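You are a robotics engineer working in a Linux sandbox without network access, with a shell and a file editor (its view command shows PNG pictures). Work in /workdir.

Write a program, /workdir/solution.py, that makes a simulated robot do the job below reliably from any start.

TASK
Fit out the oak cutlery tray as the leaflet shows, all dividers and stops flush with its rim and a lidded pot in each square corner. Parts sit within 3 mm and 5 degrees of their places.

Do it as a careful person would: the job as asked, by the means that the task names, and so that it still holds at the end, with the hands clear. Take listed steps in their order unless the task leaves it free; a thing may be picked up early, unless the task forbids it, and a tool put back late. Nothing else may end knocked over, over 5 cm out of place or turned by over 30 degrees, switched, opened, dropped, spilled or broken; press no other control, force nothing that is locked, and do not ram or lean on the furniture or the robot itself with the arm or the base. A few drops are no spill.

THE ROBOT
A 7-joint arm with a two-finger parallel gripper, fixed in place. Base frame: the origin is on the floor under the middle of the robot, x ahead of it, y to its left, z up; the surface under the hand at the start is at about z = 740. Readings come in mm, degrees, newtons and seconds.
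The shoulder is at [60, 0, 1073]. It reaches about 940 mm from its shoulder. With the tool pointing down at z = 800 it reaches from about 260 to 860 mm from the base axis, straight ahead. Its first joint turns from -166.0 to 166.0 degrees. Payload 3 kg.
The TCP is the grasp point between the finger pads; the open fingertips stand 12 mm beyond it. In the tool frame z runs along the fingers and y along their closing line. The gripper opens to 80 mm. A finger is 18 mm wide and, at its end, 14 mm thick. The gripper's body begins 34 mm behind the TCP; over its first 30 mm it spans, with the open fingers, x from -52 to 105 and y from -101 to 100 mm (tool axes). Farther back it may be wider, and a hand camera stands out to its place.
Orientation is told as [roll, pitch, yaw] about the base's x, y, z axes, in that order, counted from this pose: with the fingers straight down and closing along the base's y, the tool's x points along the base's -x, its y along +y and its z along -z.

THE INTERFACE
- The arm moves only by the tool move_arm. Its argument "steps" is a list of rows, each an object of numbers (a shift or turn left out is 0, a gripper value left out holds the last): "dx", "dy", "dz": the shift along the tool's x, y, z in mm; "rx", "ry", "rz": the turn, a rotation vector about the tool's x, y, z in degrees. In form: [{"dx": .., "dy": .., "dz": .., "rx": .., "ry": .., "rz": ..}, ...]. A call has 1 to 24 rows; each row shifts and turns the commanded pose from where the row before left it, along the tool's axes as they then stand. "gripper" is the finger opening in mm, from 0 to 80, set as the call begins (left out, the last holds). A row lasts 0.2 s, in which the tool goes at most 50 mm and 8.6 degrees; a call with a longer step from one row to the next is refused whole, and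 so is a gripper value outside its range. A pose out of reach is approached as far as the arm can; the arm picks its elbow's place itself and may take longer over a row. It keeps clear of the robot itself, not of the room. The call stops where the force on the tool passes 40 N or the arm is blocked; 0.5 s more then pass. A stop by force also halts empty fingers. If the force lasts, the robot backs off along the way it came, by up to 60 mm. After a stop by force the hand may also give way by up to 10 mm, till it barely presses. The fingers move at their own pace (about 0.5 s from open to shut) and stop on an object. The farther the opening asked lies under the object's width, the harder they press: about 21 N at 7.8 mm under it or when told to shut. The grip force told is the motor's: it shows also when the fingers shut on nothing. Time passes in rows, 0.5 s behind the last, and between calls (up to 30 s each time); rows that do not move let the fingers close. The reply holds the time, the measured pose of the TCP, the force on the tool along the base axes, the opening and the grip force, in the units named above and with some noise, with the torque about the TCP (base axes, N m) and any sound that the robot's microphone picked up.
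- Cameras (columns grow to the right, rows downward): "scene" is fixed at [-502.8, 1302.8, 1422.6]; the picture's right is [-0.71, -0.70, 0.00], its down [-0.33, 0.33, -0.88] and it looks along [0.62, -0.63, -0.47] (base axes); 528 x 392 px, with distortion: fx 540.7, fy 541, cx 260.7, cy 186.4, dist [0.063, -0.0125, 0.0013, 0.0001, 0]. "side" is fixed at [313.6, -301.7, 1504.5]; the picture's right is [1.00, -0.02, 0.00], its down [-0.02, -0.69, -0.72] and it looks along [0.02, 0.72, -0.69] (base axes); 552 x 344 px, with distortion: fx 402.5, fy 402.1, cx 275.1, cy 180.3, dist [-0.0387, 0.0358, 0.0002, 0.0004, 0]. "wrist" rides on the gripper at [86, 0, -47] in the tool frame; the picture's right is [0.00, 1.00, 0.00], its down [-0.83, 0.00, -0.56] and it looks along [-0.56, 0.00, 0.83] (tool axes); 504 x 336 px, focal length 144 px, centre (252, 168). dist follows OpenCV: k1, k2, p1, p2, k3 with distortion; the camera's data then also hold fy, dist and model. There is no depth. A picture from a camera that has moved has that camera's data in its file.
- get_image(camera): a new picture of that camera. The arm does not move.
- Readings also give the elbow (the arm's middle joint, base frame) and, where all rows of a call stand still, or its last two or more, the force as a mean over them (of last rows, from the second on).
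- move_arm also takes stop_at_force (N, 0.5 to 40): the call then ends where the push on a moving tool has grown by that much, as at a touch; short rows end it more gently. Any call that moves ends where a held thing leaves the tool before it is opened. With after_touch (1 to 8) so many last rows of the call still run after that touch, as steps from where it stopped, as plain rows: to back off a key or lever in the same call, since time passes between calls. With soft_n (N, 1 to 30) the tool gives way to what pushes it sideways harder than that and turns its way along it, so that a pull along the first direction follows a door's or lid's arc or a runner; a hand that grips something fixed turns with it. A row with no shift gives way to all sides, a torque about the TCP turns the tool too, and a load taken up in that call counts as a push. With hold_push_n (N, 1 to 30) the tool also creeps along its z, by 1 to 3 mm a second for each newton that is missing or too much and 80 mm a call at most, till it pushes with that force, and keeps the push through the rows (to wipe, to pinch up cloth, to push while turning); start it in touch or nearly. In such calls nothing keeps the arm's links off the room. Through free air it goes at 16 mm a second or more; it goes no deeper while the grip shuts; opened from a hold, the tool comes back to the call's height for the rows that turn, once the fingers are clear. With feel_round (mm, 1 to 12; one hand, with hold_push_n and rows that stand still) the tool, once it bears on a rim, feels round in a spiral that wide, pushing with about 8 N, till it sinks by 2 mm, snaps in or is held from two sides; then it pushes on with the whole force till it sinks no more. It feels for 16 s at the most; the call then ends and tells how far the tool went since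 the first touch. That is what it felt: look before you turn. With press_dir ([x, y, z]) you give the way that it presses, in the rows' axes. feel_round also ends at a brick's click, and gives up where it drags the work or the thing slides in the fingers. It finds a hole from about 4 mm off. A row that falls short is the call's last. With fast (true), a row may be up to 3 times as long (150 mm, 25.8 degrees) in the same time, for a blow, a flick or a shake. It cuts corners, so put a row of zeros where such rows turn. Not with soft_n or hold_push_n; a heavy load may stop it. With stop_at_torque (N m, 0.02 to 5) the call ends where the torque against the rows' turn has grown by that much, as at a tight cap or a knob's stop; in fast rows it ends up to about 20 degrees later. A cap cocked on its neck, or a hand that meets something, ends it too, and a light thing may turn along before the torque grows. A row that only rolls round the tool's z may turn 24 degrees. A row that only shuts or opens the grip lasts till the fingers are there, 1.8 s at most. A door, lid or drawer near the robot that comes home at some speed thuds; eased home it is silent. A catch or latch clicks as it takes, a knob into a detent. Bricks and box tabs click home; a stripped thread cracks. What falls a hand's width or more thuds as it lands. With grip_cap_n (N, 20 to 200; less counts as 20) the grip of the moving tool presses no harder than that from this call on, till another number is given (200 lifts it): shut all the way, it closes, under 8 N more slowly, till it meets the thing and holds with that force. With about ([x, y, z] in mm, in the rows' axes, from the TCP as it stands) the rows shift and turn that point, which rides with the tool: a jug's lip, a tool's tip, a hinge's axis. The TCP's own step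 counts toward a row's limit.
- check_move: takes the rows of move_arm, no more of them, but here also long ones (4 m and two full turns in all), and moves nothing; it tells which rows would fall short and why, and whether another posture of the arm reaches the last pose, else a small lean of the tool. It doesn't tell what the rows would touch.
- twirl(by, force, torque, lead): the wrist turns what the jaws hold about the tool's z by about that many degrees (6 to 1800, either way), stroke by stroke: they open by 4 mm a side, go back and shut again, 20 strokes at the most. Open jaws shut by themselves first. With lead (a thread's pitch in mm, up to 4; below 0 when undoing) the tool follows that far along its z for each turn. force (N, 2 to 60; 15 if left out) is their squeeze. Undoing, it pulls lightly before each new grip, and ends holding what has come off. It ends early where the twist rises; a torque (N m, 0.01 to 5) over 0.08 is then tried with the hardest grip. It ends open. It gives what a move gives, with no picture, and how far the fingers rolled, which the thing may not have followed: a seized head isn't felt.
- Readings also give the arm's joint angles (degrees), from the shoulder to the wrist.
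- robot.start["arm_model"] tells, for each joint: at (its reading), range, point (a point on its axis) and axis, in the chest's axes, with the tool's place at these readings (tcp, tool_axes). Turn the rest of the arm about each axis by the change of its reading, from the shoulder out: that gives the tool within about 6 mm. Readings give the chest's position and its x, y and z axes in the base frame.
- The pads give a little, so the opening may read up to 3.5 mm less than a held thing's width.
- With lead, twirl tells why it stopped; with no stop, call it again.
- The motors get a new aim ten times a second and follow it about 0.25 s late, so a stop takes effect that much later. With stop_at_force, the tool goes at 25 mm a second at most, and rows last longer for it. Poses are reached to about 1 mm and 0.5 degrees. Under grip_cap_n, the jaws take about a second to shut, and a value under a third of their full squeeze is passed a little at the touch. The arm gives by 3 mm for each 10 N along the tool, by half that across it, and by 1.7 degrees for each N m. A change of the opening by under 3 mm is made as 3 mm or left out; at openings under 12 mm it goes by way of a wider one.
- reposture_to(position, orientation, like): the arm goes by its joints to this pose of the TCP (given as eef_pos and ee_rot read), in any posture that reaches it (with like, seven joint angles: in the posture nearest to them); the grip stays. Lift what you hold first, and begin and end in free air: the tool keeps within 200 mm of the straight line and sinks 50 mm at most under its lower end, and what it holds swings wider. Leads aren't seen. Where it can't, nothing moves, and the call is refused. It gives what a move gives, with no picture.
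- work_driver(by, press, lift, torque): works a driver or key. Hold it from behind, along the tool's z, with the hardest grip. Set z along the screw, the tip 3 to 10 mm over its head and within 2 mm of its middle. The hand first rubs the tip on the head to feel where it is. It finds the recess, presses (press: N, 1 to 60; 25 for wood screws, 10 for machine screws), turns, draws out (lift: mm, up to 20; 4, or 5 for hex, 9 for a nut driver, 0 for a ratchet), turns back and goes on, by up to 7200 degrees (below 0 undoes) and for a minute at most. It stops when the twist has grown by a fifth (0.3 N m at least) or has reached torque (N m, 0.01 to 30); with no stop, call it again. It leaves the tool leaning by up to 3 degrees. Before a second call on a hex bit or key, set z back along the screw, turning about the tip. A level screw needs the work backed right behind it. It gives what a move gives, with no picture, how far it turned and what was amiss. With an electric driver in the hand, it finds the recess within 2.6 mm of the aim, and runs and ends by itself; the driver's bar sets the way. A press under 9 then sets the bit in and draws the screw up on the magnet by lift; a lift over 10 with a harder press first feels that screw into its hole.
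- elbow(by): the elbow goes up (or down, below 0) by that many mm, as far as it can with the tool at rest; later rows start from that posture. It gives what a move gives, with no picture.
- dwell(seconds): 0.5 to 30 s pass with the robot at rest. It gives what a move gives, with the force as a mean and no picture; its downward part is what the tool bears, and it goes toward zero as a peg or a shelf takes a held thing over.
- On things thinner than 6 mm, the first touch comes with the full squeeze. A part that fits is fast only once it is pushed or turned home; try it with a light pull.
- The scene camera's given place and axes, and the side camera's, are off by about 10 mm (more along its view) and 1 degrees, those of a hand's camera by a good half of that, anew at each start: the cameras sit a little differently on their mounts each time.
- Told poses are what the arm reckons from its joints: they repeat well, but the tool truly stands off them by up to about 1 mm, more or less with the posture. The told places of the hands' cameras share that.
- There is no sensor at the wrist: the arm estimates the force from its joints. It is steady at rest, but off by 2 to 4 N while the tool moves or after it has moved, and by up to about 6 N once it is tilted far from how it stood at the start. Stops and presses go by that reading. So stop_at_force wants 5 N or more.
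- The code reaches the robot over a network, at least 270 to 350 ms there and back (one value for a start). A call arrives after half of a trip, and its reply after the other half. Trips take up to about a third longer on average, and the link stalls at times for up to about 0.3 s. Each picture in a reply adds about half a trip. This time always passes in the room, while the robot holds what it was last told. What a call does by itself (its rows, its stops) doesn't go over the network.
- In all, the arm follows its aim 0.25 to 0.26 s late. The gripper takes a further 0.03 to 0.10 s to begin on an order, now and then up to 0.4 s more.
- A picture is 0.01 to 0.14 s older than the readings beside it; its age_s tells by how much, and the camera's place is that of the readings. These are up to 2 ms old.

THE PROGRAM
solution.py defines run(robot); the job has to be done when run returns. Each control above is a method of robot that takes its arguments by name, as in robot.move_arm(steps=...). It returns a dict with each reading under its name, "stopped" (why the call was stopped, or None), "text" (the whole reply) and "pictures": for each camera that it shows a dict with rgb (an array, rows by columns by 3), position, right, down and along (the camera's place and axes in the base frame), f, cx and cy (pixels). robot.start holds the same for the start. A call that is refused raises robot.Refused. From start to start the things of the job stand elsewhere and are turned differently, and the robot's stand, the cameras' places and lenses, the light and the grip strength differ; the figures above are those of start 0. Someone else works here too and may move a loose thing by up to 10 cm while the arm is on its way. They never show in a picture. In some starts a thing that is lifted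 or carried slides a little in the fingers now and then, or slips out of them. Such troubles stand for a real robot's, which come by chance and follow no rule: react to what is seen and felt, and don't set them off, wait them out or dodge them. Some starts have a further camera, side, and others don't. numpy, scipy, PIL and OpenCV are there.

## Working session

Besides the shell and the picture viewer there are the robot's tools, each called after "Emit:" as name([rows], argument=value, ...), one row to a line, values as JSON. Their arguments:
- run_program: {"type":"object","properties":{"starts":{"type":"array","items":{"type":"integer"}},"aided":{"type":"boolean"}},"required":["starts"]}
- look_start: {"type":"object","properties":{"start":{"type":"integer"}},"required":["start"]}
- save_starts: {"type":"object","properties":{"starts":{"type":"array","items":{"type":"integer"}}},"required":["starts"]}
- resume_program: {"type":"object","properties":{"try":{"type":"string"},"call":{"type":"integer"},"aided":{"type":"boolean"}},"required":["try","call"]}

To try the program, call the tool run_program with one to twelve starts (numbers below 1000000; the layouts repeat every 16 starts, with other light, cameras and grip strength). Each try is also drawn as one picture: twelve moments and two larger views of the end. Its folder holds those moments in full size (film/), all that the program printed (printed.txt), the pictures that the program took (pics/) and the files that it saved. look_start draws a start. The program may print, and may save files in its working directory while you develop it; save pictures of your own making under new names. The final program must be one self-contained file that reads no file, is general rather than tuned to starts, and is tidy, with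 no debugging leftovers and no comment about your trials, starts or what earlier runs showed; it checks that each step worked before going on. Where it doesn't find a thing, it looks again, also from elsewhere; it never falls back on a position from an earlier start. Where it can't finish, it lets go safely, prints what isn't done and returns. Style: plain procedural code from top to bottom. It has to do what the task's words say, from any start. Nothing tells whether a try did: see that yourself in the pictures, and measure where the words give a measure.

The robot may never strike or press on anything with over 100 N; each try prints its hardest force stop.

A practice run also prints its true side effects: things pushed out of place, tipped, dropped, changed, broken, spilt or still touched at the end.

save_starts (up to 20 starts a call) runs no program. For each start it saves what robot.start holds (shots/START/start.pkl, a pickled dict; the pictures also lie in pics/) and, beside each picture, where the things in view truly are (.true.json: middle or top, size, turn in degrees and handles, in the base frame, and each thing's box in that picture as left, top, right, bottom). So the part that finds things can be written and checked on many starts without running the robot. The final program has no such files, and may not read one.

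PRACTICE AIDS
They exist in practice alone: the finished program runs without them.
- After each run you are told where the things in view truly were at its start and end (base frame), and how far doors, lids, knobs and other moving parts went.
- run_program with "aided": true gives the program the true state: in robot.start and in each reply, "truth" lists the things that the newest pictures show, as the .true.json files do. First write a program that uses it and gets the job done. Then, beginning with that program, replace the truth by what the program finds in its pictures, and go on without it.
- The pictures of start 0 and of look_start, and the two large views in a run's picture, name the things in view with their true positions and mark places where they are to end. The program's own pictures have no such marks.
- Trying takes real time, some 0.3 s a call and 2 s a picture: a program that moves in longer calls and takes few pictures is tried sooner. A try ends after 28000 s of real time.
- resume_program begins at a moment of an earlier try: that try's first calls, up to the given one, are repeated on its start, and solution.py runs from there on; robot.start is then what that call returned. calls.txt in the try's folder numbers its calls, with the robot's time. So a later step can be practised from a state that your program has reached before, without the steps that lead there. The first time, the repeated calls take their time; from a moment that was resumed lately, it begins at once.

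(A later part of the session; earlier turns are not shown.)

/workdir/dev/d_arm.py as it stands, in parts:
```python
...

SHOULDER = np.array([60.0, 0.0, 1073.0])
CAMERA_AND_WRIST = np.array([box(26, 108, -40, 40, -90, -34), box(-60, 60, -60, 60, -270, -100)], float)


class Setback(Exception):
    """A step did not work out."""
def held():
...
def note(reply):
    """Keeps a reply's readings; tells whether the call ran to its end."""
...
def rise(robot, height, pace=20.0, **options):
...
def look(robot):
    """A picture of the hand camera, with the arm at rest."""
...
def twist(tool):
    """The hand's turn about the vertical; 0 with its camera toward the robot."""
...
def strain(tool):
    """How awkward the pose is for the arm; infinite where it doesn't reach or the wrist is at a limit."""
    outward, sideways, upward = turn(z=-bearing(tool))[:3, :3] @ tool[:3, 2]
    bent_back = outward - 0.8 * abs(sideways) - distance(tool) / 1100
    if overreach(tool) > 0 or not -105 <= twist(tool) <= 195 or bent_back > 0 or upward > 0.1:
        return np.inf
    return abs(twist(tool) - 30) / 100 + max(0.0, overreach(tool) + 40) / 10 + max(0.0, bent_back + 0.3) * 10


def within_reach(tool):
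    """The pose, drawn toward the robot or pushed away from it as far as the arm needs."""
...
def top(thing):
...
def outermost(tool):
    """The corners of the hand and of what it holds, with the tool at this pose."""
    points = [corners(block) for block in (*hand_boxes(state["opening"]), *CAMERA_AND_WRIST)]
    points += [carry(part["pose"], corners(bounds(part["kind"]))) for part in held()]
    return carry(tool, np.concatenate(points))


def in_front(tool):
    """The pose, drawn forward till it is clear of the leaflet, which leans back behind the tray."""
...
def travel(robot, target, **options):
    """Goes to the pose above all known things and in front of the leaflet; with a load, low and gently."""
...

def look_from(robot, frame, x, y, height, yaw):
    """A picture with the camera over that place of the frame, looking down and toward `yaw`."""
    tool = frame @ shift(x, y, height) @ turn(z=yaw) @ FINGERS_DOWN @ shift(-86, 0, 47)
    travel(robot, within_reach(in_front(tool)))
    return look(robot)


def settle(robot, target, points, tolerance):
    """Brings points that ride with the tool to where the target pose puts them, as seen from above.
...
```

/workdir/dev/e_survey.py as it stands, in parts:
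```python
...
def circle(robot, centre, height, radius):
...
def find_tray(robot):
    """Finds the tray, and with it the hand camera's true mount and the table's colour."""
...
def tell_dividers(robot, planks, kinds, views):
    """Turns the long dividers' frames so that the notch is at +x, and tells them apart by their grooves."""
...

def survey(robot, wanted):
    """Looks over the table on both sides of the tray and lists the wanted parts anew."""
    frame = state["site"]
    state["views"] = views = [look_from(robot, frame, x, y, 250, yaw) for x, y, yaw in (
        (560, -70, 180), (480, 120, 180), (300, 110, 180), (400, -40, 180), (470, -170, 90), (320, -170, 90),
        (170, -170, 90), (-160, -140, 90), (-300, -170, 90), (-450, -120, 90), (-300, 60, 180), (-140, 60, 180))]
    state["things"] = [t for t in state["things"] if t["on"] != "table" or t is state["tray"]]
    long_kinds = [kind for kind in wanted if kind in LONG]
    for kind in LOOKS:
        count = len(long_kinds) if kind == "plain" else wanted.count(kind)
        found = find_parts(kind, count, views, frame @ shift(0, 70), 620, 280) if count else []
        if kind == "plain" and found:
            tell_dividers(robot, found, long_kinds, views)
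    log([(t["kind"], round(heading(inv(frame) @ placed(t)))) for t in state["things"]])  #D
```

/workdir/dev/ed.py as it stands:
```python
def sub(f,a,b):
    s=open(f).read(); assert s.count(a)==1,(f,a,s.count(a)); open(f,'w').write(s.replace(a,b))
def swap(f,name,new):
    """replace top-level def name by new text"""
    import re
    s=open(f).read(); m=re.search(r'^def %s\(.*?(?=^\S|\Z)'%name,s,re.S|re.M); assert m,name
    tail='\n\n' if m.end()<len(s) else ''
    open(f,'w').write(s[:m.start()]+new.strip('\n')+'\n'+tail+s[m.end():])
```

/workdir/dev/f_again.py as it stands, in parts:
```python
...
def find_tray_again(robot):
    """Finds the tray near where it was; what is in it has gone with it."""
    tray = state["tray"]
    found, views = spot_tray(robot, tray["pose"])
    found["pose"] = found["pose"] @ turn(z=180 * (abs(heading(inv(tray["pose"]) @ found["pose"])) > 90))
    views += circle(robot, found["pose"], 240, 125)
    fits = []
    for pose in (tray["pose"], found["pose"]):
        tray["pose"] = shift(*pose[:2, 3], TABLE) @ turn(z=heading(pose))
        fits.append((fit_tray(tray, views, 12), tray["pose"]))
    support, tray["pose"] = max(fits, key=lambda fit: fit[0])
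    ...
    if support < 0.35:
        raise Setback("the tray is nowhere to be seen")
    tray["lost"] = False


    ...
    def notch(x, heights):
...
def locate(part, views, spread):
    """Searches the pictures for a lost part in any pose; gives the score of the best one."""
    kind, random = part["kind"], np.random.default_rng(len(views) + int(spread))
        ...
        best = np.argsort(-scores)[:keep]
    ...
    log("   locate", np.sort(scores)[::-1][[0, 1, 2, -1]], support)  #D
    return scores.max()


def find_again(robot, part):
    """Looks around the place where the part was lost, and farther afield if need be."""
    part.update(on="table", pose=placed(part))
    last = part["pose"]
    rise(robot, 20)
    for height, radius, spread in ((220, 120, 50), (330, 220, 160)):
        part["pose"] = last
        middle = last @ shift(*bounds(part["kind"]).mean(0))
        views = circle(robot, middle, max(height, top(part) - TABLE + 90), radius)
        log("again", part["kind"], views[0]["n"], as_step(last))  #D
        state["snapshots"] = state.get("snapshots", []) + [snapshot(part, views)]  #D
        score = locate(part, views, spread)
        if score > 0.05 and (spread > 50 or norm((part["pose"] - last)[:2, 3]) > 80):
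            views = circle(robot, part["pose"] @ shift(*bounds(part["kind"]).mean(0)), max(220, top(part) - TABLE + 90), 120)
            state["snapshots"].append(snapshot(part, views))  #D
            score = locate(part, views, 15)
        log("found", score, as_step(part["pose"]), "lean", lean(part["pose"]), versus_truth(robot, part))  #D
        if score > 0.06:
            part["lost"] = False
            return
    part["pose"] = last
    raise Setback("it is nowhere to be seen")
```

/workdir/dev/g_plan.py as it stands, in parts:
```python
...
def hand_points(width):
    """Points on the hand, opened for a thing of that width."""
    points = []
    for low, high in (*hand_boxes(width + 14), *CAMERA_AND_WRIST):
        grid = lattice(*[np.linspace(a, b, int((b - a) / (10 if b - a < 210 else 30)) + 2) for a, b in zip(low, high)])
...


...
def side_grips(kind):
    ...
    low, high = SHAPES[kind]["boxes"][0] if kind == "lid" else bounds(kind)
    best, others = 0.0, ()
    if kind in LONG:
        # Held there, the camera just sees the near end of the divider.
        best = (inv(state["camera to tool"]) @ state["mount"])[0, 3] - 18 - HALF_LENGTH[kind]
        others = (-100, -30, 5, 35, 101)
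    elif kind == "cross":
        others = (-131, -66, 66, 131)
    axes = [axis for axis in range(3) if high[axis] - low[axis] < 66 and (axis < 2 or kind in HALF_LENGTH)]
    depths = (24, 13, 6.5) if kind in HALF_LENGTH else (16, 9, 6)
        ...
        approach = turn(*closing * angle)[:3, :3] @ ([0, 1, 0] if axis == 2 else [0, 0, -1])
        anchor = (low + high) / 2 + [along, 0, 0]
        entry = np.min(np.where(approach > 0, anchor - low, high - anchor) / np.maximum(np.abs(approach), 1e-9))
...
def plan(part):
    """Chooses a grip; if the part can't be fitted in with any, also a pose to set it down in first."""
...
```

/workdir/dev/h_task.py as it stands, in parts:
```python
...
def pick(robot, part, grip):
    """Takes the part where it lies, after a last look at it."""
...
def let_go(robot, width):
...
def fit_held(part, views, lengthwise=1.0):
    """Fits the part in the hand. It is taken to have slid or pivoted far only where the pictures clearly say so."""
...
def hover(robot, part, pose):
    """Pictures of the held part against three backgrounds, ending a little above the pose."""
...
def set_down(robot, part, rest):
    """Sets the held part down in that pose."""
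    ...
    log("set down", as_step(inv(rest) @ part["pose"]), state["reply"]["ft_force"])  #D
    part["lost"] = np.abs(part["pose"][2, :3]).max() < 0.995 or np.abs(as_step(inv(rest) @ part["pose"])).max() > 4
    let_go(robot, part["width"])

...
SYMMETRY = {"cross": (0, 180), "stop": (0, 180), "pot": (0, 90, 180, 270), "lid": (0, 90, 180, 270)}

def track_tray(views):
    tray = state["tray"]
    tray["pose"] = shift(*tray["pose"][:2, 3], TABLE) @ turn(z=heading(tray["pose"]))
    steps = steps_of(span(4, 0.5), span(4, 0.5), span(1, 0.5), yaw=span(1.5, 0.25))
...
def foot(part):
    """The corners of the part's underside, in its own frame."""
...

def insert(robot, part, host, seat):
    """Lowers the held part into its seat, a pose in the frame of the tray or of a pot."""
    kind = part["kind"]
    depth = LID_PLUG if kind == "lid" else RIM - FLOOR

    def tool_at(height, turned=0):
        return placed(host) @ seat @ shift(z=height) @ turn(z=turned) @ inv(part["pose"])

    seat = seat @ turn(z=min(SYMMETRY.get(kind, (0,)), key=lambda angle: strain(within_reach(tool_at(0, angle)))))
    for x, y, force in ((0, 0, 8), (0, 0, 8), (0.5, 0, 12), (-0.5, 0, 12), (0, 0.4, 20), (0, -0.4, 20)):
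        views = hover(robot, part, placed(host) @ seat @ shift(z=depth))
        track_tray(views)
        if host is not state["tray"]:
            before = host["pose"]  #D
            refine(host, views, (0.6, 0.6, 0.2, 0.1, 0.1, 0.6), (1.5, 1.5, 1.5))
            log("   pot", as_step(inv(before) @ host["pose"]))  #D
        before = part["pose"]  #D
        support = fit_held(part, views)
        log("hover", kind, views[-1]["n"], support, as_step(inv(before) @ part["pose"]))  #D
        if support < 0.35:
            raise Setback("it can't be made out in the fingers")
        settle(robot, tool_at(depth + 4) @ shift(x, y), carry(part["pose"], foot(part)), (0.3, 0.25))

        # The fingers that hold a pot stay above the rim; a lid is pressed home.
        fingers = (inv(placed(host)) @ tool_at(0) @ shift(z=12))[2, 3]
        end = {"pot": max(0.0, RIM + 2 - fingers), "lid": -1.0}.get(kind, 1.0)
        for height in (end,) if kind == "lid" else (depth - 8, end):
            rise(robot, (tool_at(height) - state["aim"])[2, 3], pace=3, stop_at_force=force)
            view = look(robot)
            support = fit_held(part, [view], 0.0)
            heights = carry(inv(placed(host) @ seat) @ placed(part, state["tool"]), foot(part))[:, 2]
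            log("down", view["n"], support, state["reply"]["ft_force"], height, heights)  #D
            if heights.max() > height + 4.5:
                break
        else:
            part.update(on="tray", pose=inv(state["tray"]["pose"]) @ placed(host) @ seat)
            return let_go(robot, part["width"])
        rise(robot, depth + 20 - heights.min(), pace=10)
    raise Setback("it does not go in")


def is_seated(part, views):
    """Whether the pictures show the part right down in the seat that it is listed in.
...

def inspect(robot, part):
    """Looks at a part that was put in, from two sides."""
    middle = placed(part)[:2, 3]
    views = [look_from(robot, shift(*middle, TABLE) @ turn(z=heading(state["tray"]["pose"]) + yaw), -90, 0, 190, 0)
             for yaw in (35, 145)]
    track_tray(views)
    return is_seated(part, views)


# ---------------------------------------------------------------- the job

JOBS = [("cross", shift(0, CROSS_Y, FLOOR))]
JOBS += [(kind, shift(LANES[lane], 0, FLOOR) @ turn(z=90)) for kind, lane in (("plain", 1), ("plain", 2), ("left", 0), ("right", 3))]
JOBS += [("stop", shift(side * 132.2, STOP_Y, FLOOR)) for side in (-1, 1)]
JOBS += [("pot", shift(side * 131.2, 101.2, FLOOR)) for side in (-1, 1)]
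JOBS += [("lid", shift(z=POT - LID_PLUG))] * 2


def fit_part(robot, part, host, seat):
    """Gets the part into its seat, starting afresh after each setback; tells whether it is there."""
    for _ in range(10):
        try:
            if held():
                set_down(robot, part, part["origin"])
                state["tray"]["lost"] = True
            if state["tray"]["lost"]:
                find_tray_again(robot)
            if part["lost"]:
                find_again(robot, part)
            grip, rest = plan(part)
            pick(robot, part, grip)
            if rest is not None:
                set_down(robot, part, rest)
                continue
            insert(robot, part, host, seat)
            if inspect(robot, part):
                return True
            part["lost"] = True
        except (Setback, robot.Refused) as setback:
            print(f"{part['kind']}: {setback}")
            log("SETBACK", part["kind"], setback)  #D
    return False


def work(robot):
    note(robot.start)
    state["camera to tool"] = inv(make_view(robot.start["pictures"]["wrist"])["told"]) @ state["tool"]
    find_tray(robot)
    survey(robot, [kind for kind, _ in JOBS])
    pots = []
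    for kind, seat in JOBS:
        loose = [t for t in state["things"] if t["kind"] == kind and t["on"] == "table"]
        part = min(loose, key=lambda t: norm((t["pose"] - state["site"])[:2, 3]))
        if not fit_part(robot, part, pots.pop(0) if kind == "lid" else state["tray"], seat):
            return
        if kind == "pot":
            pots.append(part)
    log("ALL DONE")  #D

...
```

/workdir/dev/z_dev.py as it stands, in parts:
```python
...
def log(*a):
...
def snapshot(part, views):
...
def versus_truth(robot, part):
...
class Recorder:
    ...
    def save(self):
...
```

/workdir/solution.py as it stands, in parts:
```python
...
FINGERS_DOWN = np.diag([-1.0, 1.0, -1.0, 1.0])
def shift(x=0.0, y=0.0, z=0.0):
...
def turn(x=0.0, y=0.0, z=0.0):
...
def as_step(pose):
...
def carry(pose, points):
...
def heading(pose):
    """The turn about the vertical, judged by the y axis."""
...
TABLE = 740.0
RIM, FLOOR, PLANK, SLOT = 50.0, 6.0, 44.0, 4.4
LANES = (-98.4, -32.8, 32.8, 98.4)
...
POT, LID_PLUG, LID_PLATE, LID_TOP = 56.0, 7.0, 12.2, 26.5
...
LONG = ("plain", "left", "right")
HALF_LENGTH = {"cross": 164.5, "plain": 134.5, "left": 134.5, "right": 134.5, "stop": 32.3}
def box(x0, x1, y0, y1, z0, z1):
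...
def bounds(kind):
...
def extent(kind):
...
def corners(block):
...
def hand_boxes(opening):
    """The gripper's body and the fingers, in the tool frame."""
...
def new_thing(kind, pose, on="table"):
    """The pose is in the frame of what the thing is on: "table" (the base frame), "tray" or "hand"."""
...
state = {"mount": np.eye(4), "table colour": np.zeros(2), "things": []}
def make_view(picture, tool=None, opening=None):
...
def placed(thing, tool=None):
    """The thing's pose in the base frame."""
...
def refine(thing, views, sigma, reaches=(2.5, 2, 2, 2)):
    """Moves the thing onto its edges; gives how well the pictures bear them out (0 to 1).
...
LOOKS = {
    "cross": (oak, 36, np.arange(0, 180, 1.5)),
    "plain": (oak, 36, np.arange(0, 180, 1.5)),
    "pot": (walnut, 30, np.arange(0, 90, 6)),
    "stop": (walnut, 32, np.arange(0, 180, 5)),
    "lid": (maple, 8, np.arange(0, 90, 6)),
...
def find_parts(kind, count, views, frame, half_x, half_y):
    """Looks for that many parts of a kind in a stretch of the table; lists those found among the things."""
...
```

```bash
cd /workdir/dev; python3 - <<'E'
import sys; sys.dont_write_bytecode=True
from ed import *
# wrist model
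sub('d_arm.py','''box(-60, 60, -60, 60, -270, -100)], float)
''','''box(-60, 60, -60, 60, -270, -100)], float)
FOREARM_END = np.array([turn(z=angle)[:3, :3] @ [135, 0, z] for angle in range(0, 360, 15) for z in (-170, -250)])
''')
sub('d_arm.py','''    points = [corners(block) for block in (*hand_boxes(state["opening"]), *CAMERA_AND_WRIST)]
''','''    points = [FOREARM_END] + [corners(block) for block in (*hand_boxes(state["opening"]), *CAMERA_AND_WRIST)]
''')
sub('g_plan.py','''    points = []
    for low, high in''','''    points = [FOREARM_END]
    for low, high in''')
swap('d_arm.py','look_from','''
def look_from(robot, frame, x, y, height, yaw):
    """A picture with the camera over that place of the frame, looking down and toward `yaw`."""
    eye, to_tool = frame @ shift(x, y, height) @ turn(z=yaw), FINGERS_DOWN @ shift(-86, 0, 47)
    wanted = twist(eye @ to_tool)
    travel(robot, within_reach(in_front(eye @ turn(z=np.clip(wanted, *TWISTS) - wanted) @ to_tool)))
    return look(robot)
''')
sub('d_arm.py','not -105 <= twist(tool) <= 195','not TWISTS[0] <= twist(tool) <= TWISTS[1]')
sub('d_arm.py','''SHOULDER = np.array([60.0, 0.0, 1073.0])
''','''SHOULDER, TWISTS = np.array([60.0, 0.0, 1073.0]), (-105, 195)
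''')
# cross grip
sub('g_plan.py','''    best, others = 0.0, ()
    if kind in LONG:
        # Held there, the camera just sees the near end of the divider.
        best = (inv(state["camera to tool"]) @ state["mount"])[0, 3] - 18 - HALF_LENGTH[kind]
        others = (-100, -30, 5, 35, 101)
    elif kind == "cross":
        others = (-131, -66, 66, 131)
''','''    # A divider is best held where the camera just sees its end or its outer notch.
    camera_x, best, others = (inv(state["camera to tool"]) @ state["mount"])[0, 3], 0.0, ()
    if kind in LONG:
        best, others = camera_x - 18 - HALF_LENGTH[kind], (-100, -30, 5, 35, 101)
    elif kind == "cross":
        best, others = max(-17.0, camera_x - 4 + LANES[0]), (-131, -66, 66, 131)
''')
sub('g_plan.py','''anchor = (low + high) / 2 + [along, 0, 0]''','''anchor = (low + high) / 2 + [along * (sign if kind == "cross" else 1), 0, 0]''')
# insertion
swap('h_task.py','insert','''
def insert(robot, part, host, seat):
    """Lowers the held part into its seat, a pose in the frame of the tray or of a pot."""
    kind, half, away = part["kind"], extent(part["kind"])[0] / 2, 1.0
    depth = LID_PLUG if kind == "lid" else RIM - FLOOR

    def tool_at(height, nudge=np.eye(4)):
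        return placed(host) @ seat @ shift(z=height) @ nudge @ inv(part["pose"])

    turns = [turn(z=angle) for angle in SYMMETRY.get(kind, (0,))]
    seat = seat @ min(turns, key=lambda turned: strain(within_reach(tool_at(0, turned))))
    for along, across, force in ATTEMPTS:
        views = hover(robot, part, placed(host) @ seat @ shift(z=depth))
        track_tray(views)
        if host is not state["tray"]:
            before = host["pose"]  #D
            refine(host, views, (0.6, 0.6, 0.2, 0.1, 0.1, 0.6), (1.5, 1.5, 1.5))
            log("   pot", as_step(inv(before) @ host["pose"]))  #D
        before = part["pose"]  #D
        support = fit_held(part, views)
        log("hover", kind, views[-1]["n"], support, as_step(inv(before) @ part["pose"]), along * away, across)  #D
        if support < 0.3:
            raise Setback("it can't be made out in the fingers")

        # After a catch the part is moved away from the end that caught, and a divider is swung at that end.
        nudge = shift(along * away, across)
        if half > 100:
            nudge = shift(along * away, across / 2) @ turn(z=np.degrees(-away * across / 2 / half))
        settle(robot, tool_at(depth + 4, nudge), carry(part["pose"], foot(part)), (0.3, 0.25))

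        # The fingers that hold a pot stay above the rim; a lid is pressed home.
        fingers = (inv(placed(host)) @ tool_at(0) @ shift(z=12))[2, 3]
        end = max(0.0, RIM + 2 - fingers) if kind == "pot" else 1.0
        for height, allowed in [(-1.0, 3.5)] if kind == "lid" else [(depth - 11, depth - 6), (end, end + 9)]:
            rise(robot, (tool_at(height) - state["aim"])[2, 3], pace=3, stop_at_force=force)
            view = look(robot)
            support = fit_held(part, [view], 0.0)
            heights = carry(inv(placed(host) @ seat) @ placed(part, state["tool"]), foot(part))[:, 2]
            log("down", view["n"], support, state["reply"]["ft_force"], height, heights)  #D
            if heights.max() > allowed:
                break
        else:
            part.update(on="tray", pose=inv(state["tray"]["pose"]) @ placed(host) @ seat)
            return let_go(robot, part["width"])
        if np.ptp(heights) > 3:
            away = -np.sign(foot(part)[heights.argmax(), 0])
        rise(robot, depth + 20 - heights.min(), pace=10)
    raise Setback("it does not go in")
''')
sub('h_task.py','''

def track_tray''','''# For each attempt: the nudge along and across the part, and the force at which to stop.
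ATTEMPTS = ((0, 0, 8), (0, 0, 8), (0.5, 0, 10), (-0.5, 0, 10), (0, 0.6, 12), (0, -0.6, 12), (1.3, 0, 15))


def track_tray''')
swap('h_task.py','inspect','''
def inspect(robot, part):
    """Looks at a part that is listed in its seat, from two opposite sides."""
    middle = shift(*placed(part)[:2, 3], TABLE) @ turn(z=heading(placed(part)))
    views = [look_from(robot, middle @ turn(z=yaw), -95, 0, 185, 0) for yaw in (82, -98)]
    track_tray(views)
    return is_seated(part, views)


def snap_to_seat(part, host, seat):
    """Lists the part in its seat if it lies nearly there; tells whether it does."""
    for angle in SYMMETRY.get(part["kind"], (0,)):
        pose = placed(host) @ seat @ turn(z=angle)
        if np.abs(carry(placed(part), foot(part)) - carry(pose, foot(part))).max() < 6:
            part.update(on="tray", pose=inv(state["tray"]["pose"]) @ pose)
            return True
    return False
''')
sub('h_task.py','''    part["lost"] = np.abs(part["pose"][2, :3]).max() < 0.995 or np.abs(as_step(inv(rest) @ part["pose"])).max() > 4
''','''    part["lost"] = part["kind"] in ("pot", "lid") or np.abs(as_step(inv(rest) @ part["pose"])).max() > 4
''')
s=open('h_task.py').read(); s=s[:s.index('def fit_part')]+'''def fit_part(robot, part, host, seat):
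    """Gets the part into its seat, starting afresh after each setback; tells whether it is there."""
    for _ in range(14):
        try:
            if held():
                set_down(robot, part, part["origin"])
            if state["tray"]["lost"]:
                find_tray_again(robot)
            if part["lost"]:
                find_again(robot, part)
                if snap_to_seat(part, host, seat) and inspect(robot, part):
                    return True
            grip, rest = plan(part)
            pick(robot, part, grip)
            if rest is not None:
                set_down(robot, part, rest)
                continue
            insert(robot, part, host, seat)
            if inspect(robot, part):
                return True
            part["lost"] = True
        except (Setback, robot.Refused) as setback:
            print(f"{NAMES[part['kind']]}: {setback}")
            log("SETBACK", part["kind"], setback)  #D
    return False


def next_part(kind):
    """The loose part of that kind that is nearest to the tray; one yet to be found if none is listed."""
    loose = [thing for thing in state["things"] if thing["kind"] == kind and thing["on"] == "table"]
    if not loose:
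        loose = [{**new_thing(kind, state["site"]), "lost": True}]
        state["things"] += loose
    return min(loose, key=lambda thing: norm((thing["pose"] - state["site"])[:2, 3]))


def fit_out(robot, undone):
    """Does the jobs in their order, striking each off the list, and then checks them all once more."""
    find_tray(robot)
    survey(robot)
    pots, fitted = [], []
    for kind, seat in JOBS:
        part, host = next_part(kind), pots.pop(0) if kind == "lid" else state["tray"]
        if not fit_part(robot, part, host, seat):
            return
        undone.remove(kind)
        fitted.append((part, host, seat))
        if kind == "pot":
            pots.append(part)

    views = circle(robot, state["tray"]["pose"], 210, 125)
    track_tray(views)
    for part, host, seat in fitted:
        if part["kind"] == "pot" or is_seated(part, views) or snap_to_seat(part, host, seat) and inspect(robot, part):
            continue
        part["lost"] = True
        if part["kind"] == "cross" or not fit_part(robot, part, host, seat):
            undone.append(part["kind"])


def withdraw(robot):
    """Sets down what the hand may still hold and lifts it clear."""
    for part in held():
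        set_down(robot, part, part["origin"])
    rise(robot, max(0.0, TABLE + 260 - state["aim"][2, 3]), pace=30)


def run(robot):
    robot = Recorder(robot)  #D
    note(robot.start)
    state["camera to tool"] = inv(make_view(robot.start["pictures"]["wrist"])["told"]) @ state["tool"]
    undone = [kind for kind, _ in JOBS]
    for step in (functools.partial(fit_out, undone=undone), withdraw):
        try:
            step(robot)
        except (Setback, robot.Refused) as setback:
            print(f"Stopped: {setback}")
        except Exception:  #D
            import traceback; traceback.print_exc(file=sys.stdout)  #D
    print("Not fitted: " + ", ".join(NAMES[kind] for kind in undone) if undone else "The tray is fitted out.")
    log("END", undone)  #D
    robot.save()  #D
'''
s=s.replace('''JOBS = [("cross"''','''NAMES = {"cross": "cross divider", "plain": "plain divider", "left": "left housed divider",
         "right": "right housed divider", "stop": "lane stop", "pot": "pot", "lid": "lid"}
JOBS = [("cross"''')
open('h_task.py','w').write(s)
sub('e_survey.py','''            return True
    return False
''','''            return
    raise Setback("the tray is nowhere to be seen")
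''')
sub('e_survey.py','''def survey(robot, wanted):
    """Looks over the table on both sides of the tray and lists the wanted parts anew."""''','''def survey(robot):
    """Looks over the table on both sides of the tray and lists the parts."""''')
sub('e_survey.py','''    state["things"] = [t for t in state["things"] if t["on"] != "table" or t is state["tray"]]
    long_kinds = [kind for kind in wanted if kind in LONG]
    for kind in LOOKS:
        count = len(long_kinds) if kind == "plain" else wanted.count(kind)
        found = find_parts(kind, count, views, frame @ shift(0, 70), 620, 280) if count else []
        if kind == "plain" and found:
            tell_dividers(robot, found, long_kinds, views)
''','''    for kind, count in (("cross", 1), ("plain", 4), ("pot", 2), ("stop", 2), ("lid", 2)):
        found = find_parts(kind, count, views, frame @ shift(0, 70), 620, 280)
        if kind == "plain":
            tell_dividers(robot, found, ("plain", *LONG), views)
''')
swap('f_again.py','find_again','''
def find_again(robot, part):
    """Looks around the place where the part was lost, then farther afield, then on both sides of the tray."""
    def middle():
        return part["pose"] @ shift(*bounds(part["kind"]).mean(0))

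    part.update(on="table", pose=placed(part))
    last, tall = part["pose"], top(part) - TABLE + 90
    rise(robot, 20)
    sides = [(state["site"] @ shift(x), 300, 150) for x in (380, -380)]
    for place, height, spread in [(last, 220, 50), (last, 320, 150)] + sides:
        part["pose"] = place
        views = circle(robot, middle(), max(height, tall), 0.55 * height)
        log("again", part["kind"], views[0]["n"], as_step(place))  #D
        state["snapshots"] = state.get("snapshots", []) + [snapshot(part, views)]  #D
        found = locate(part, views, spread)
        if spread > 50 or norm((part["pose"] - place)[:2, 3]) > 80:
            views = circle(robot, middle(), max(220, top(part) - TABLE + 90), 120)
            state["snapshots"].append(snapshot(part, views))  #D
            found = locate(part, views, 20)
        log("found", found, as_step(part["pose"]), "up", part["pose"][2, 2], versus_truth(robot, part))  #D
        if found:
            part["lost"] = False
            return
    part["pose"] = last
    raise Setback("it is nowhere to be seen")
''')
sub('f_again.py','''    return scores.max()
''','''    return scores.max() > 0.02 and support > 0.38
''')
sub('f_again.py','gives the score of the best one.','tells whether it is found.')
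E
sed -i 's/^DROP = .*/DROP = 0.35/' z_dev.py; python3 build.py; cd ..; python3 -c "
import ast;ast.parse(open('solution.py').read())"; python3 -m pyflakes solution.py 2>&1 | head
```

```text
1534 lines
python3.13: No module named pyflakes
```

Emit:
run_program(starts=[3,6,8,9,12,13,14,15], aided=true)

```text
start 3: the program ran to its end; ended at 1045 s after 497 calls; force stops 1, the hardest at 40 N; side effects: none; picture: runs/014_start3/film.png
truly, at the start (base frame, mm): cross divider middle [528.0, 421.0, 766.0], turned 45.0 degrees; housed divider middle [123.0, 785.0, 766.0], turned -45.0 degrees; plain divider middle [189.0, 719.0, 766.0], turned -45.0 degrees; plain divider middle [90.0, 818.0, 766.0], turned -45.0 degrees; housed divider middle [156.0, 752.0, 766.0], turned -45.0 degrees; lane stop middle [474.0, 262.0, 766.0], turned -45.0 degrees; walnut pot middle [647.0, 297.0, 768.0], turned -78.0 degrees; pot lid middle [578.0, 369.0, 753.0], turned -23.0 degrees; lane stop middle [541.0, 194.0, 766.0], turned -45.0 degrees; walnut pot middle [719.0, 367.0, 768.0], turned -116.0 degrees; pot lid middle [689.0, 172.0, 753.0], turned -23.0 degrees; oak cutlery tray middle [357.0, 569.0, 765.0], turned -45.0 degrees
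truly, at the end (base frame, mm): cross divider middle [405.0, 617.0, 768.0], turned 135.0 degrees; housed divider middle [288.0, 638.0, 768.0], turned -45.0 degrees; plain divider middle [334.0, 592.0, 768.0], turned -45.0 degrees; plain divider middle [380.0, 546.0, 768.0], turned -45.0 degrees; housed divider middle [427.0, 499.0, 768.0], turned -45.0 degrees; lane stop middle [497.0, 277.0, 754.0], turned -48.0 degrees; walnut pot middle [647.0, 297.0, 768.0], turned -78.0 degrees; pot lid middle [578.0, 369.0, 753.0], turned -23.0 degrees; lane stop middle [541.0, 194.0, 766.0], turned -45.0 degrees; walnut pot middle [719.0, 367.0, 768.0], turned -116.0 degrees; pot lid middle [689.0, 172.0, 753.0], turned -23.0 degrees
lane stop: it slipped out of the fingers
lane stop: it is no longer where it was
lane stop: it is no longer where it was
lane stop: it is no longer where it was
lane stop: it is no longer where it was
lane stop: it is no longer where it was
lane stop: it is no longer where it was
lane stop: it is no longer where it was
lane stop: it is no longer where it was
lane stop: it is no longer where it was
lane stop: it is no longer where it was
lane stop: it is no longer where it was
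lane stop: it is no longer where it was
lane stop: it is no longer where it was
Not fitted: lane stop, lane stop, pot, pot, lid, lid

start 6: the program ran to its end; ended at 967 s after 538 calls; force stops 0; side effects: none; picture: runs/014_start6/film.png
truly, at the start (base frame, mm): cross divider middle [671.0, -75.0, 766.0], turned 0.0 degrees; housed divider middle [642.0, 468.0, 766.0], turned -90.0 degrees; plain divider middle [642.0, 375.0, 766.0], turned -90.0 degrees; plain divider middle [642.0, 515.0, 766.0], turned -90.0 degrees; housed divider middle [642.0, 422.0, 766.0], turned -90.0 degrees; lane stop middle [520.0, -150.0, 766.0], turned -90.0 degrees; walnut pot middle [706.0, -153.0, 768.0], turned 173.0 degrees; pot lid middle [608.0, -174.0, 753.0], turned -124.0 degrees; lane stop middle [520.0, -245.0, 766.0], turned -90.0 degrees; walnut pot middle [813.0, -260.0, 768.0], turned 52.0 degrees; pot lid middle [556.0, -372.0, 753.0], turned 27.0 degrees
truly, at the end (base frame, mm): cross divider middle [724.0, 150.0, 768.0], turned 90.0 degrees; housed divider middle [655.0, 249.0, 768.0], turned -90.0 degrees; plain divider middle [655.0, 183.0, 768.0], turned -90.0 degrees; plain divider middle [655.0, 117.0, 768.0], turned -90.0 degrees; housed divider middle [638.0, 366.0, 780.0], turned -88.0 degrees; lane stop middle [520.0, -150.0, 766.0], turned -90.0 degrees; walnut pot middle [706.0, -153.0, 768.0], turned 173.0 degrees; pot lid middle [608.0, -174.0, 753.0], turned -124.0 degrees; lane stop middle [520.0, -245.0, 766.0], turned -90.0 degrees; walnut pot middle [813.0, -260.0, 768.0], turned 52.0 degrees; pot lid middle [556.0, -372.0, 753.0], turned 27.0 degrees; oak cutlery tray middle [655.0, 150.0, 765.0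], turned -90.0 degrees; leaflet middle [996.0, 173.0, 873.0], turned -91.0 degrees
plain divider: it slipped out of the fingers
right housed divider: it slipped out of the fingers
right housed divider: the fingers did not get hold of it
right housed divider: the fingers did not get hold of it
right housed divider: the fingers did not get hold of it
right housed divider: the fingers did not get hold of it
right housed divider: the fingers did not get hold of it
right housed divider: the fingers did not get hold of it
right housed divider: the fingers did not get hold of it
right housed divider: the fingers did not get hold of it
right housed divider: the fingers did not get hold of it
right housed divider: the fingers did not get hold of it
right housed divider: the fingers did not get hold of it
right housed divider: the fingers did not get hold of it
right housed divider: the fingers did not get hold of it
Not fitted: right housed divider, lane stop, lane stop, pot, pot, lid, lid

start 8: the program ran to its end; ended at 1794 s after 779 calls; force stops 1, the hardest at 40 N; side effects: none; picture: runs/014_start8/film.png
truly, at the start (base frame, mm): cross divider middle [492.0, 315.0, 766.0], turned 45.0 degrees; housed divider middle [87.0, 679.0, 766.0], turned -45.0 degrees; plain divider middle [153.0, 613.0, 766.0], turned -45.0 degrees; plain divider middle [54.0, 712.0, 766.0], turned -45.0 degrees; housed divider middle [120.0, 646.0, 766.0], turned -45.0 degrees; lane stop middle [438.0, 156.0, 766.0], turned -45.0 degrees; walnut pot middle [518.0, 218.0, 768.0], turned 48.0 degrees; pot lid middle [647.0, 109.0, 753.0], turned -119.0 degrees; lane stop middle [506.0, 88.0, 766.0], turned -45.0 degrees; walnut pot middle [737.0, 261.0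, 768.0], turned -17.0 degrees; pot lid middle [552.0, 139.0, 753.0], turned -47.0 degrees; oak cutlery tray middle [322.0, 463.0, 765.0], turned -45.0 degrees
truly, at the end (base frame, mm): cross divider middle [-74.0, 718.0, 904.0], turned 56.0 degrees; housed divider middle [87.0, 679.0, 766.0], turned -45.0 degrees; plain divider middle [153.0, 613.0, 766.0], turned -45.0 degrees; plain divider middle [54.0, 712.0, 766.0], turned -45.0 degrees; housed divider middle [120.0, 646.0, 766.0], turned -45.0 degrees; lane stop middle [438.0, 156.0, 766.0], turned -45.0 degrees; walnut pot middle [525.0, 231.0, 768.0], turned 52.0 degrees; pot lid middle [647.0, 109.0, 753.0], turned -119.0 degrees; lane stop middle [506.0, 88.0, 766.0], turned -45.0 degrees; walnut pot middle [737.0, 261.0, 768.0], turned -17.0 degrees; pot lid middle [552.0, 139.0, 753.0], turned -47.0 degrees
cross divider: it slipped out of the fingers
cross divider: the fingers did not get hold of it
cross divider: the fingers did not get hold of it
cross divider: the fingers did not get hold of it
cross divider: the fingers did not get hold of it
cross divider: it is no longer where it was
cross divider: it is no longer where it was
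cross divider: it is nowhere to be seen
cross divider: it is nowhere to be seen
cross divider: it is nowhere to be seen
cross divider: it is nowhere to be seen
cross divider: the hand can't get at it
cross divider: the hand can't get at it
Not fitted: cross divider, plain divider, plain divider, left housed divider, right housed divider, lane stop, lane stop, pot, pot, lid, lid

start 9: the program ran to its end; ended at 2345 s after 1292 calls; force stops 1, the hardest at 40 N; side effects: none; picture: runs/014_start9/film.png
truly, at the start (base frame, mm): cross divider middle [492.0, 245.0, 766.0], turned 45.0 degrees; housed divider middle [87.0, 608.0, 766.0], turned -45.0 degrees; plain divider middle [153.0, 542.0, 766.0], turned -45.0 degrees; plain divider middle [54.0, 641.0, 766.0], turned -45.0 degrees; housed divider middle [120.0, 575.0, 766.0], turned -45.0 degrees; lane stop middle [438.0, 85.0, 766.0], turned -45.0 degrees; walnut pot middle [583.0, 176.0, 768.0], turned 177.0 degrees; pot lid middle [503.0, 127.0, 753.0], turned 123.0 degrees; lane stop middle [506.0, 18.0, 766.0], turned -45.0 degrees; walnut pot middle [612.0, -37.0, 768.0], turned 155.0 degrees; pot lid middle [624.0, 287.0, 753.0], turned 62.0 degrees
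truly, at the end (base frame, mm): cross divider middle [369.0, 433.0, 768.0], turned 134.0 degrees; housed divider middle [252.0, 456.0, 768.0], turned -46.0 degrees; plain divider middle [297.0, 409.0, 768.0], turned -46.0 degrees; plain divider middle [343.0, 362.0, 768.0], turned -46.0 degrees; housed divider middle [388.0, 314.0, 768.0], turned -46.0 degrees; lane stop middle [204.0, 456.0, 768.0], turned 134.0 degrees; walnut pot middle [583.0, 176.0, 768.0], turned 177.0 degrees; pot lid middle [503.0, 127.0, 753.0], turned 123.0 degrees; lane stop middle [448.0, 152.0, 762.0], turned 61.0 degrees; walnut pot middle [612.0, -37.0, 768.0], turned 155.0 degrees; pot lid middle [624.0, 287.0, 753.0], turned 62.0 degrees; oak cutlery tray middle [320.0, 385.0, 765.0], turned -46.0 degrees
cross divider: it slipped out of the fingers
cross divider: the fingers did not get hold of it
cross divider: the fingers did not get hold of it
cross divider: the fingers did not get hold of it
cross divider: the fingers did not get hold of it
cross divider: the fingers did not get hold of it
cross divider: the fingers did not get hold of it
plain divider: it slipped out of the fingers
plain divider: it does not go in
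right housed divider: it slipped out of the fingers
right housed divider: it does not go in
lane stop: it slipped out of the fingers
lane stop: the fingers did not get hold of it
lane stop: the fingers did not get hold of it
lane stop: the fingers did not get hold of it
lane stop: the fingers did not get hold of it
lane stop: the fingers did not get hold of it
lane stop: the fingers did not get hold of it
lane stop: the fingers did not get hold of it
lane stop: the fingers did not get hold of it
lane stop: the fingers did not get hold of it
lane stop: the fingers did not get hold of it
lane stop: the fingers did not get hold of it
lane stop: the fingers did not get hold of it
lane stop: the fingers did not get hold of it
Not fitted: lane stop, pot, pot, lid, lid

start 12: the program ran to its end; ended at 1059 s after 552 calls; force stops 0; side effects: none; picture: runs/014_start12/film.png
truly, at the start (base frame, mm): cross divider middle [528.0, 421.0, 766.0], turned 45.0 degrees; housed divider middle [123.0, 785.0, 766.0], turned -45.0 degrees; plain divider middle [189.0, 719.0, 766.0], turned -45.0 degrees; plain divider middle [90.0, 818.0, 766.0], turned -45.0 degrees; housed divider middle [156.0, 752.0, 766.0], turned -45.0 degrees; lane stop middle [474.0, 262.0, 766.0], turned -45.0 degrees; walnut pot middle [633.0, 187.0, 768.0], turned 31.0 degrees; pot lid middle [634.0, 412.0, 753.0], turned 94.0 degrees; lane stop middle [541.0, 194.0, 766.0], turned -45.0 degrees; walnut pot middle [780.0, 314.0, 768.0], turned -60.0 degrees; pot lid middle [647.0, 293.0, 753.0], turned 155.0 degrees; oak cutlery tray middle [357.0, 569.0, 765.0], turned -45.0 degrees
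truly, at the end (base frame, mm): cross divider middle [409.0, 623.0, 768.0], turned 135.0 degrees; housed divider middle [123.0, 785.0, 766.0], turned -45.0 degrees; plain divider middle [338.0, 598.0, 768.0], turned -45.0 degrees; plain divider middle [211.0, 685.0, 762.0], turned -44.0 degrees; housed divider middle [156.0, 752.0, 766.0], turned -45.0 degrees; lane stop middle [474.0, 262.0, 766.0], turned -45.0 degrees; walnut pot middle [633.0, 187.0, 768.0], turned 31.0 degrees; pot lid middle [634.0, 412.0, 753.0], turned 94.0 degrees; lane stop middle [541.0, 194.0, 766.0], turned -45.0 degrees; walnut pot middle [780.0, 314.0, 768.0], turned -60.0 degrees; pot lid middle [647.0, 293.0, 753.0], turned 155.0 degrees; oak cutlery tray middle [361.0, 575.0, 765.0], turned -45.0 degrees; leaflet middle [476.0, 842.0, 873.0], turned -50.0 degrees
plain divider: it slipped out of the fingers
plain divider: it does not go in
plain divider: it slipped out of the fingers
plain divider: the hand can't get at it
plain divider: the hand can't get at it
plain divider: the hand can't get at it
plain divider: the hand can't get at it
plain divider: the hand can't get at it
plain divider: the hand can't get at it
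plain divider: the hand can't get at it
plain divider: the hand can't get at it
plain divider: the hand can't get at it
plain divider: the hand can't get at it
plain divider: the hand can't get at it
plain divider: the hand can't get at it
plain divider: the hand can't get at it
Not fitted: plain divider, left housed divider, right housed divider, lane stop, lane stop, pot, pot, lid, lid

start 13: the program ran to its end; ended at 897 s after 522 calls; force stops 0; side effects: none; picture: runs/014_start13/film.png
truly, at the start (base frame, mm): cross divider middle [492.0, 315.0, 766.0], turned 45.0 degrees; housed divider middle [87.0, 679.0, 766.0], turned -45.0 degrees; plain divider middle [153.0, 613.0, 766.0], turned -45.0 degrees; plain divider middle [54.0, 712.0, 766.0], turned -45.0 degrees; housed divider middle [120.0, 646.0, 766.0], turned -45.0 degrees; lane stop middle [438.0, 156.0, 766.0], turned -45.0 degrees; walnut pot middle [575.0, 131.0, 768.0], turned -150.0 degrees; pot lid middle [486.0, 195.0, 753.0], turned 12.0 degrees; lane stop middle [506.0, 88.0, 766.0], turned -45.0 degrees; walnut pot middle [717.0, 195.0, 768.0], turned 157.0 degrees; pot lid middle [689.0, 455.0, 753.0], turned 52.0 degrees; oak cutlery tray middle [322.0, 463.0, 765.0], turned -45.0 degrees; leaflet middle [483.0, 721.0, 873.0], turned -41.0 degrees
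truly, at the end (base frame, mm): cross divider middle [370.0, 512.0, 768.0], turned 135.0 degrees; housed divider middle [252.0, 533.0, 768.0], turned -45.0 degrees; plain divider middle [298.0, 486.0, 768.0], turned -45.0 degrees; plain divider middle [345.0, 440.0, 768.0], turned -45.0 degrees; housed divider middle [391.0, 394.0, 768.0], turned -45.0 degrees; lane stop middle [203.0, 532.0, 768.0], turned -45.0 degrees; walnut pot middle [300.0, 628.0, 774.0], turned -45.0 degrees; pot lid middle [300.0, 627.0, 808.0], turned 45.0 degrees; lane stop middle [390.0, 345.0, 768.0], turned 135.0 degrees; walnut pot middle [486.0, 441.0, 774.0], turned 135.0 degrees; pot lid middle [486.0, 442.0, 808.0], turned 46.0 degrees; oak cutlery tray middle [322.0, 463.0, 765.0], turned -45.0 degrees; leaflet middle [483.0, 721.0, 873.0], turned -41.0 degrees
The tray is fitted out.

start 14: the program ran to its end; ended at 2313 s after 1109 calls; force stops 0; side effects: none; picture: runs/014_start14/film.png
truly, at the start (base frame, mm): cross divider middle [563.0, 386.0, 766.0], turned 45.0 degrees; housed divider middle [158.0, 750.0, 766.0], turned -45.0 degrees; plain divider middle [224.0, 684.0, 766.0], turned -45.0 degrees; plain divider middle [125.0, 783.0, 766.0], turned -45.0 degrees; housed divider middle [191.0, 717.0, 766.0], turned -45.0 degrees; lane stop middle [509.0, 226.0, 766.0], turned -45.0 degrees; walnut pot middle [682.0, 367.0, 768.0], turned 172.0 degrees; pot lid middle [574.0, 307.0, 753.0], turned -141.0 degrees; lane stop middle [576.0, 159.0, 766.0], turned -45.0 degrees; walnut pot middle [760.0, 164.0, 768.0], turned -127.0 degrees; pot lid middle [713.0, 236.0, 753.0], turned -55.0 degrees; oak cutlery tray middle [392.0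, 534.0, 765.0], turned -45.0 degrees
truly, at the end (base frame, mm): cross divider middle [441.0, 583.0, 768.0], turned 135.0 degrees; housed divider middle [323.0, 604.0, 768.0], turned -45.0 degrees; plain divider middle [370.0, 558.0, 768.0], turned -45.0 degrees; plain divider middle [416.0, 511.0, 768.0], turned -45.0 degrees; housed divider middle [190.0, 715.0, 766.0], turned -45.0 degrees; lane stop middle [509.0, 226.0, 766.0], turned -45.0 degrees; walnut pot middle [682.0, 367.0, 768.0], turned 172.0 degrees; pot lid middle [574.0, 307.0, 753.0], turned -141.0 degrees; lane stop middle [576.0, 159.0, 766.0], turned -45.0 degrees; walnut pot middle [760.0, 164.0, 768.0], turned -127.0 degrees; pot lid middle [713.0, 236.0, 753.0], turned -55.0 degrees
plain divider: it slipped out of the fingers
plain divider: it is nowhere to be seen
plain divider: it is nowhere to be seen
plain divider: it is nowhere to be seen
plain divider: the fingers did not get hold of it
plain divider: the fingers did not get hold of it
plain divider: the fingers did not get hold of it
plain divider: the fingers did not get hold of it
plain divider: the fingers did not get hold of it
right housed divider: it slipped out of the fingers
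right housed divider: it slipped out of the fingers
right housed divider: the fingers did not get hold of it
right housed divider: the fingers did not get hold of it
right housed divider: the fingers did not get hold of it
right housed divider: it is no longer where it was
right housed divider: the fingers did not get hold of it
right housed divider: the fingers did not get hold of it
right housed divider: the fingers did not get hold of it
right housed divider: the fingers did not get hold of it
right housed divider: the fingers did not get hold of it
right housed divider: the fingers did not get hold of it
right housed divider: the fingers did not get hold of it
right housed divider: the fingers did not get hold of it
Not fitted: right housed divider, lane stop, lane stop, pot, pot, lid, lid

start 15: the program ran to its end; ended at 1174 s after 644 calls; force stops 0; side effects: none; picture: runs/014_start15/film.png
truly, at the start (base frame, mm): cross divider middle [492.0, 315.0, 766.0], turned 45.0 degrees; housed divider middle [87.0, 679.0, 766.0], turned -45.0 degrees; plain divider middle [153.0, 613.0, 766.0], turned -45.0 degrees; plain divider middle [54.0, 712.0, 766.0], turned -45.0 degrees; housed divider middle [120.0, 646.0, 766.0], turned -45.0 degrees; lane stop middle [438.0, 156.0, 766.0], turned -45.0 degrees; walnut pot middle [757.0, 234.0, 768.0], turned -166.0 degrees; pot lid middle [677.0, 469.0, 753.0], turned 46.0 degrees; lane stop middle [506.0, 88.0, 766.0], turned -45.0 degrees; walnut pot middle [680.0, 182.0, 768.0], turned -116.0 degrees; pot lid middle [612.0, 74.0, 753.0], turned -71.0 degrees; oak cutlery tray middle [322.0, 463.0, 765.0], turned -45.0 degrees
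truly, at the end (base frame, mm): cross divider middle [370.0, 512.0, 768.0], turned 135.0 degrees; housed divider middle [252.0, 533.0, 768.0], turned -45.0 degrees; plain divider middle [298.0, 487.0, 768.0], turned -45.0 degrees; plain divider middle [345.0, 441.0, 768.0], turned -45.0 degrees; housed divider middle [391.0, 394.0, 768.0], turned -45.0 degrees; lane stop middle [203.0, 532.0, 768.0], turned -45.0 degrees; walnut pot middle [487.0, 442.0, 774.0], turned 135.0 degrees; pot lid middle [300.0, 628.0, 808.0], turned 45.0 degrees; lane stop middle [390.0, 345.0, 768.0], turned 135.0 degrees; walnut pot middle [301.0, 628.0, 774.0], turned -45.0 degrees; pot lid middle [487.0, 443.0, 808.0], turned -45.0 degrees; oak cutlery tray middle [321.0, 464.0, 765.0], turned -45.0 degrees; leaflet middle [492.0, 705.0, 873.0], turned -54.0 degrees
lid: it slipped out of the fingers
lid: it slipped out of the fingers
The tray is fitted out.
```

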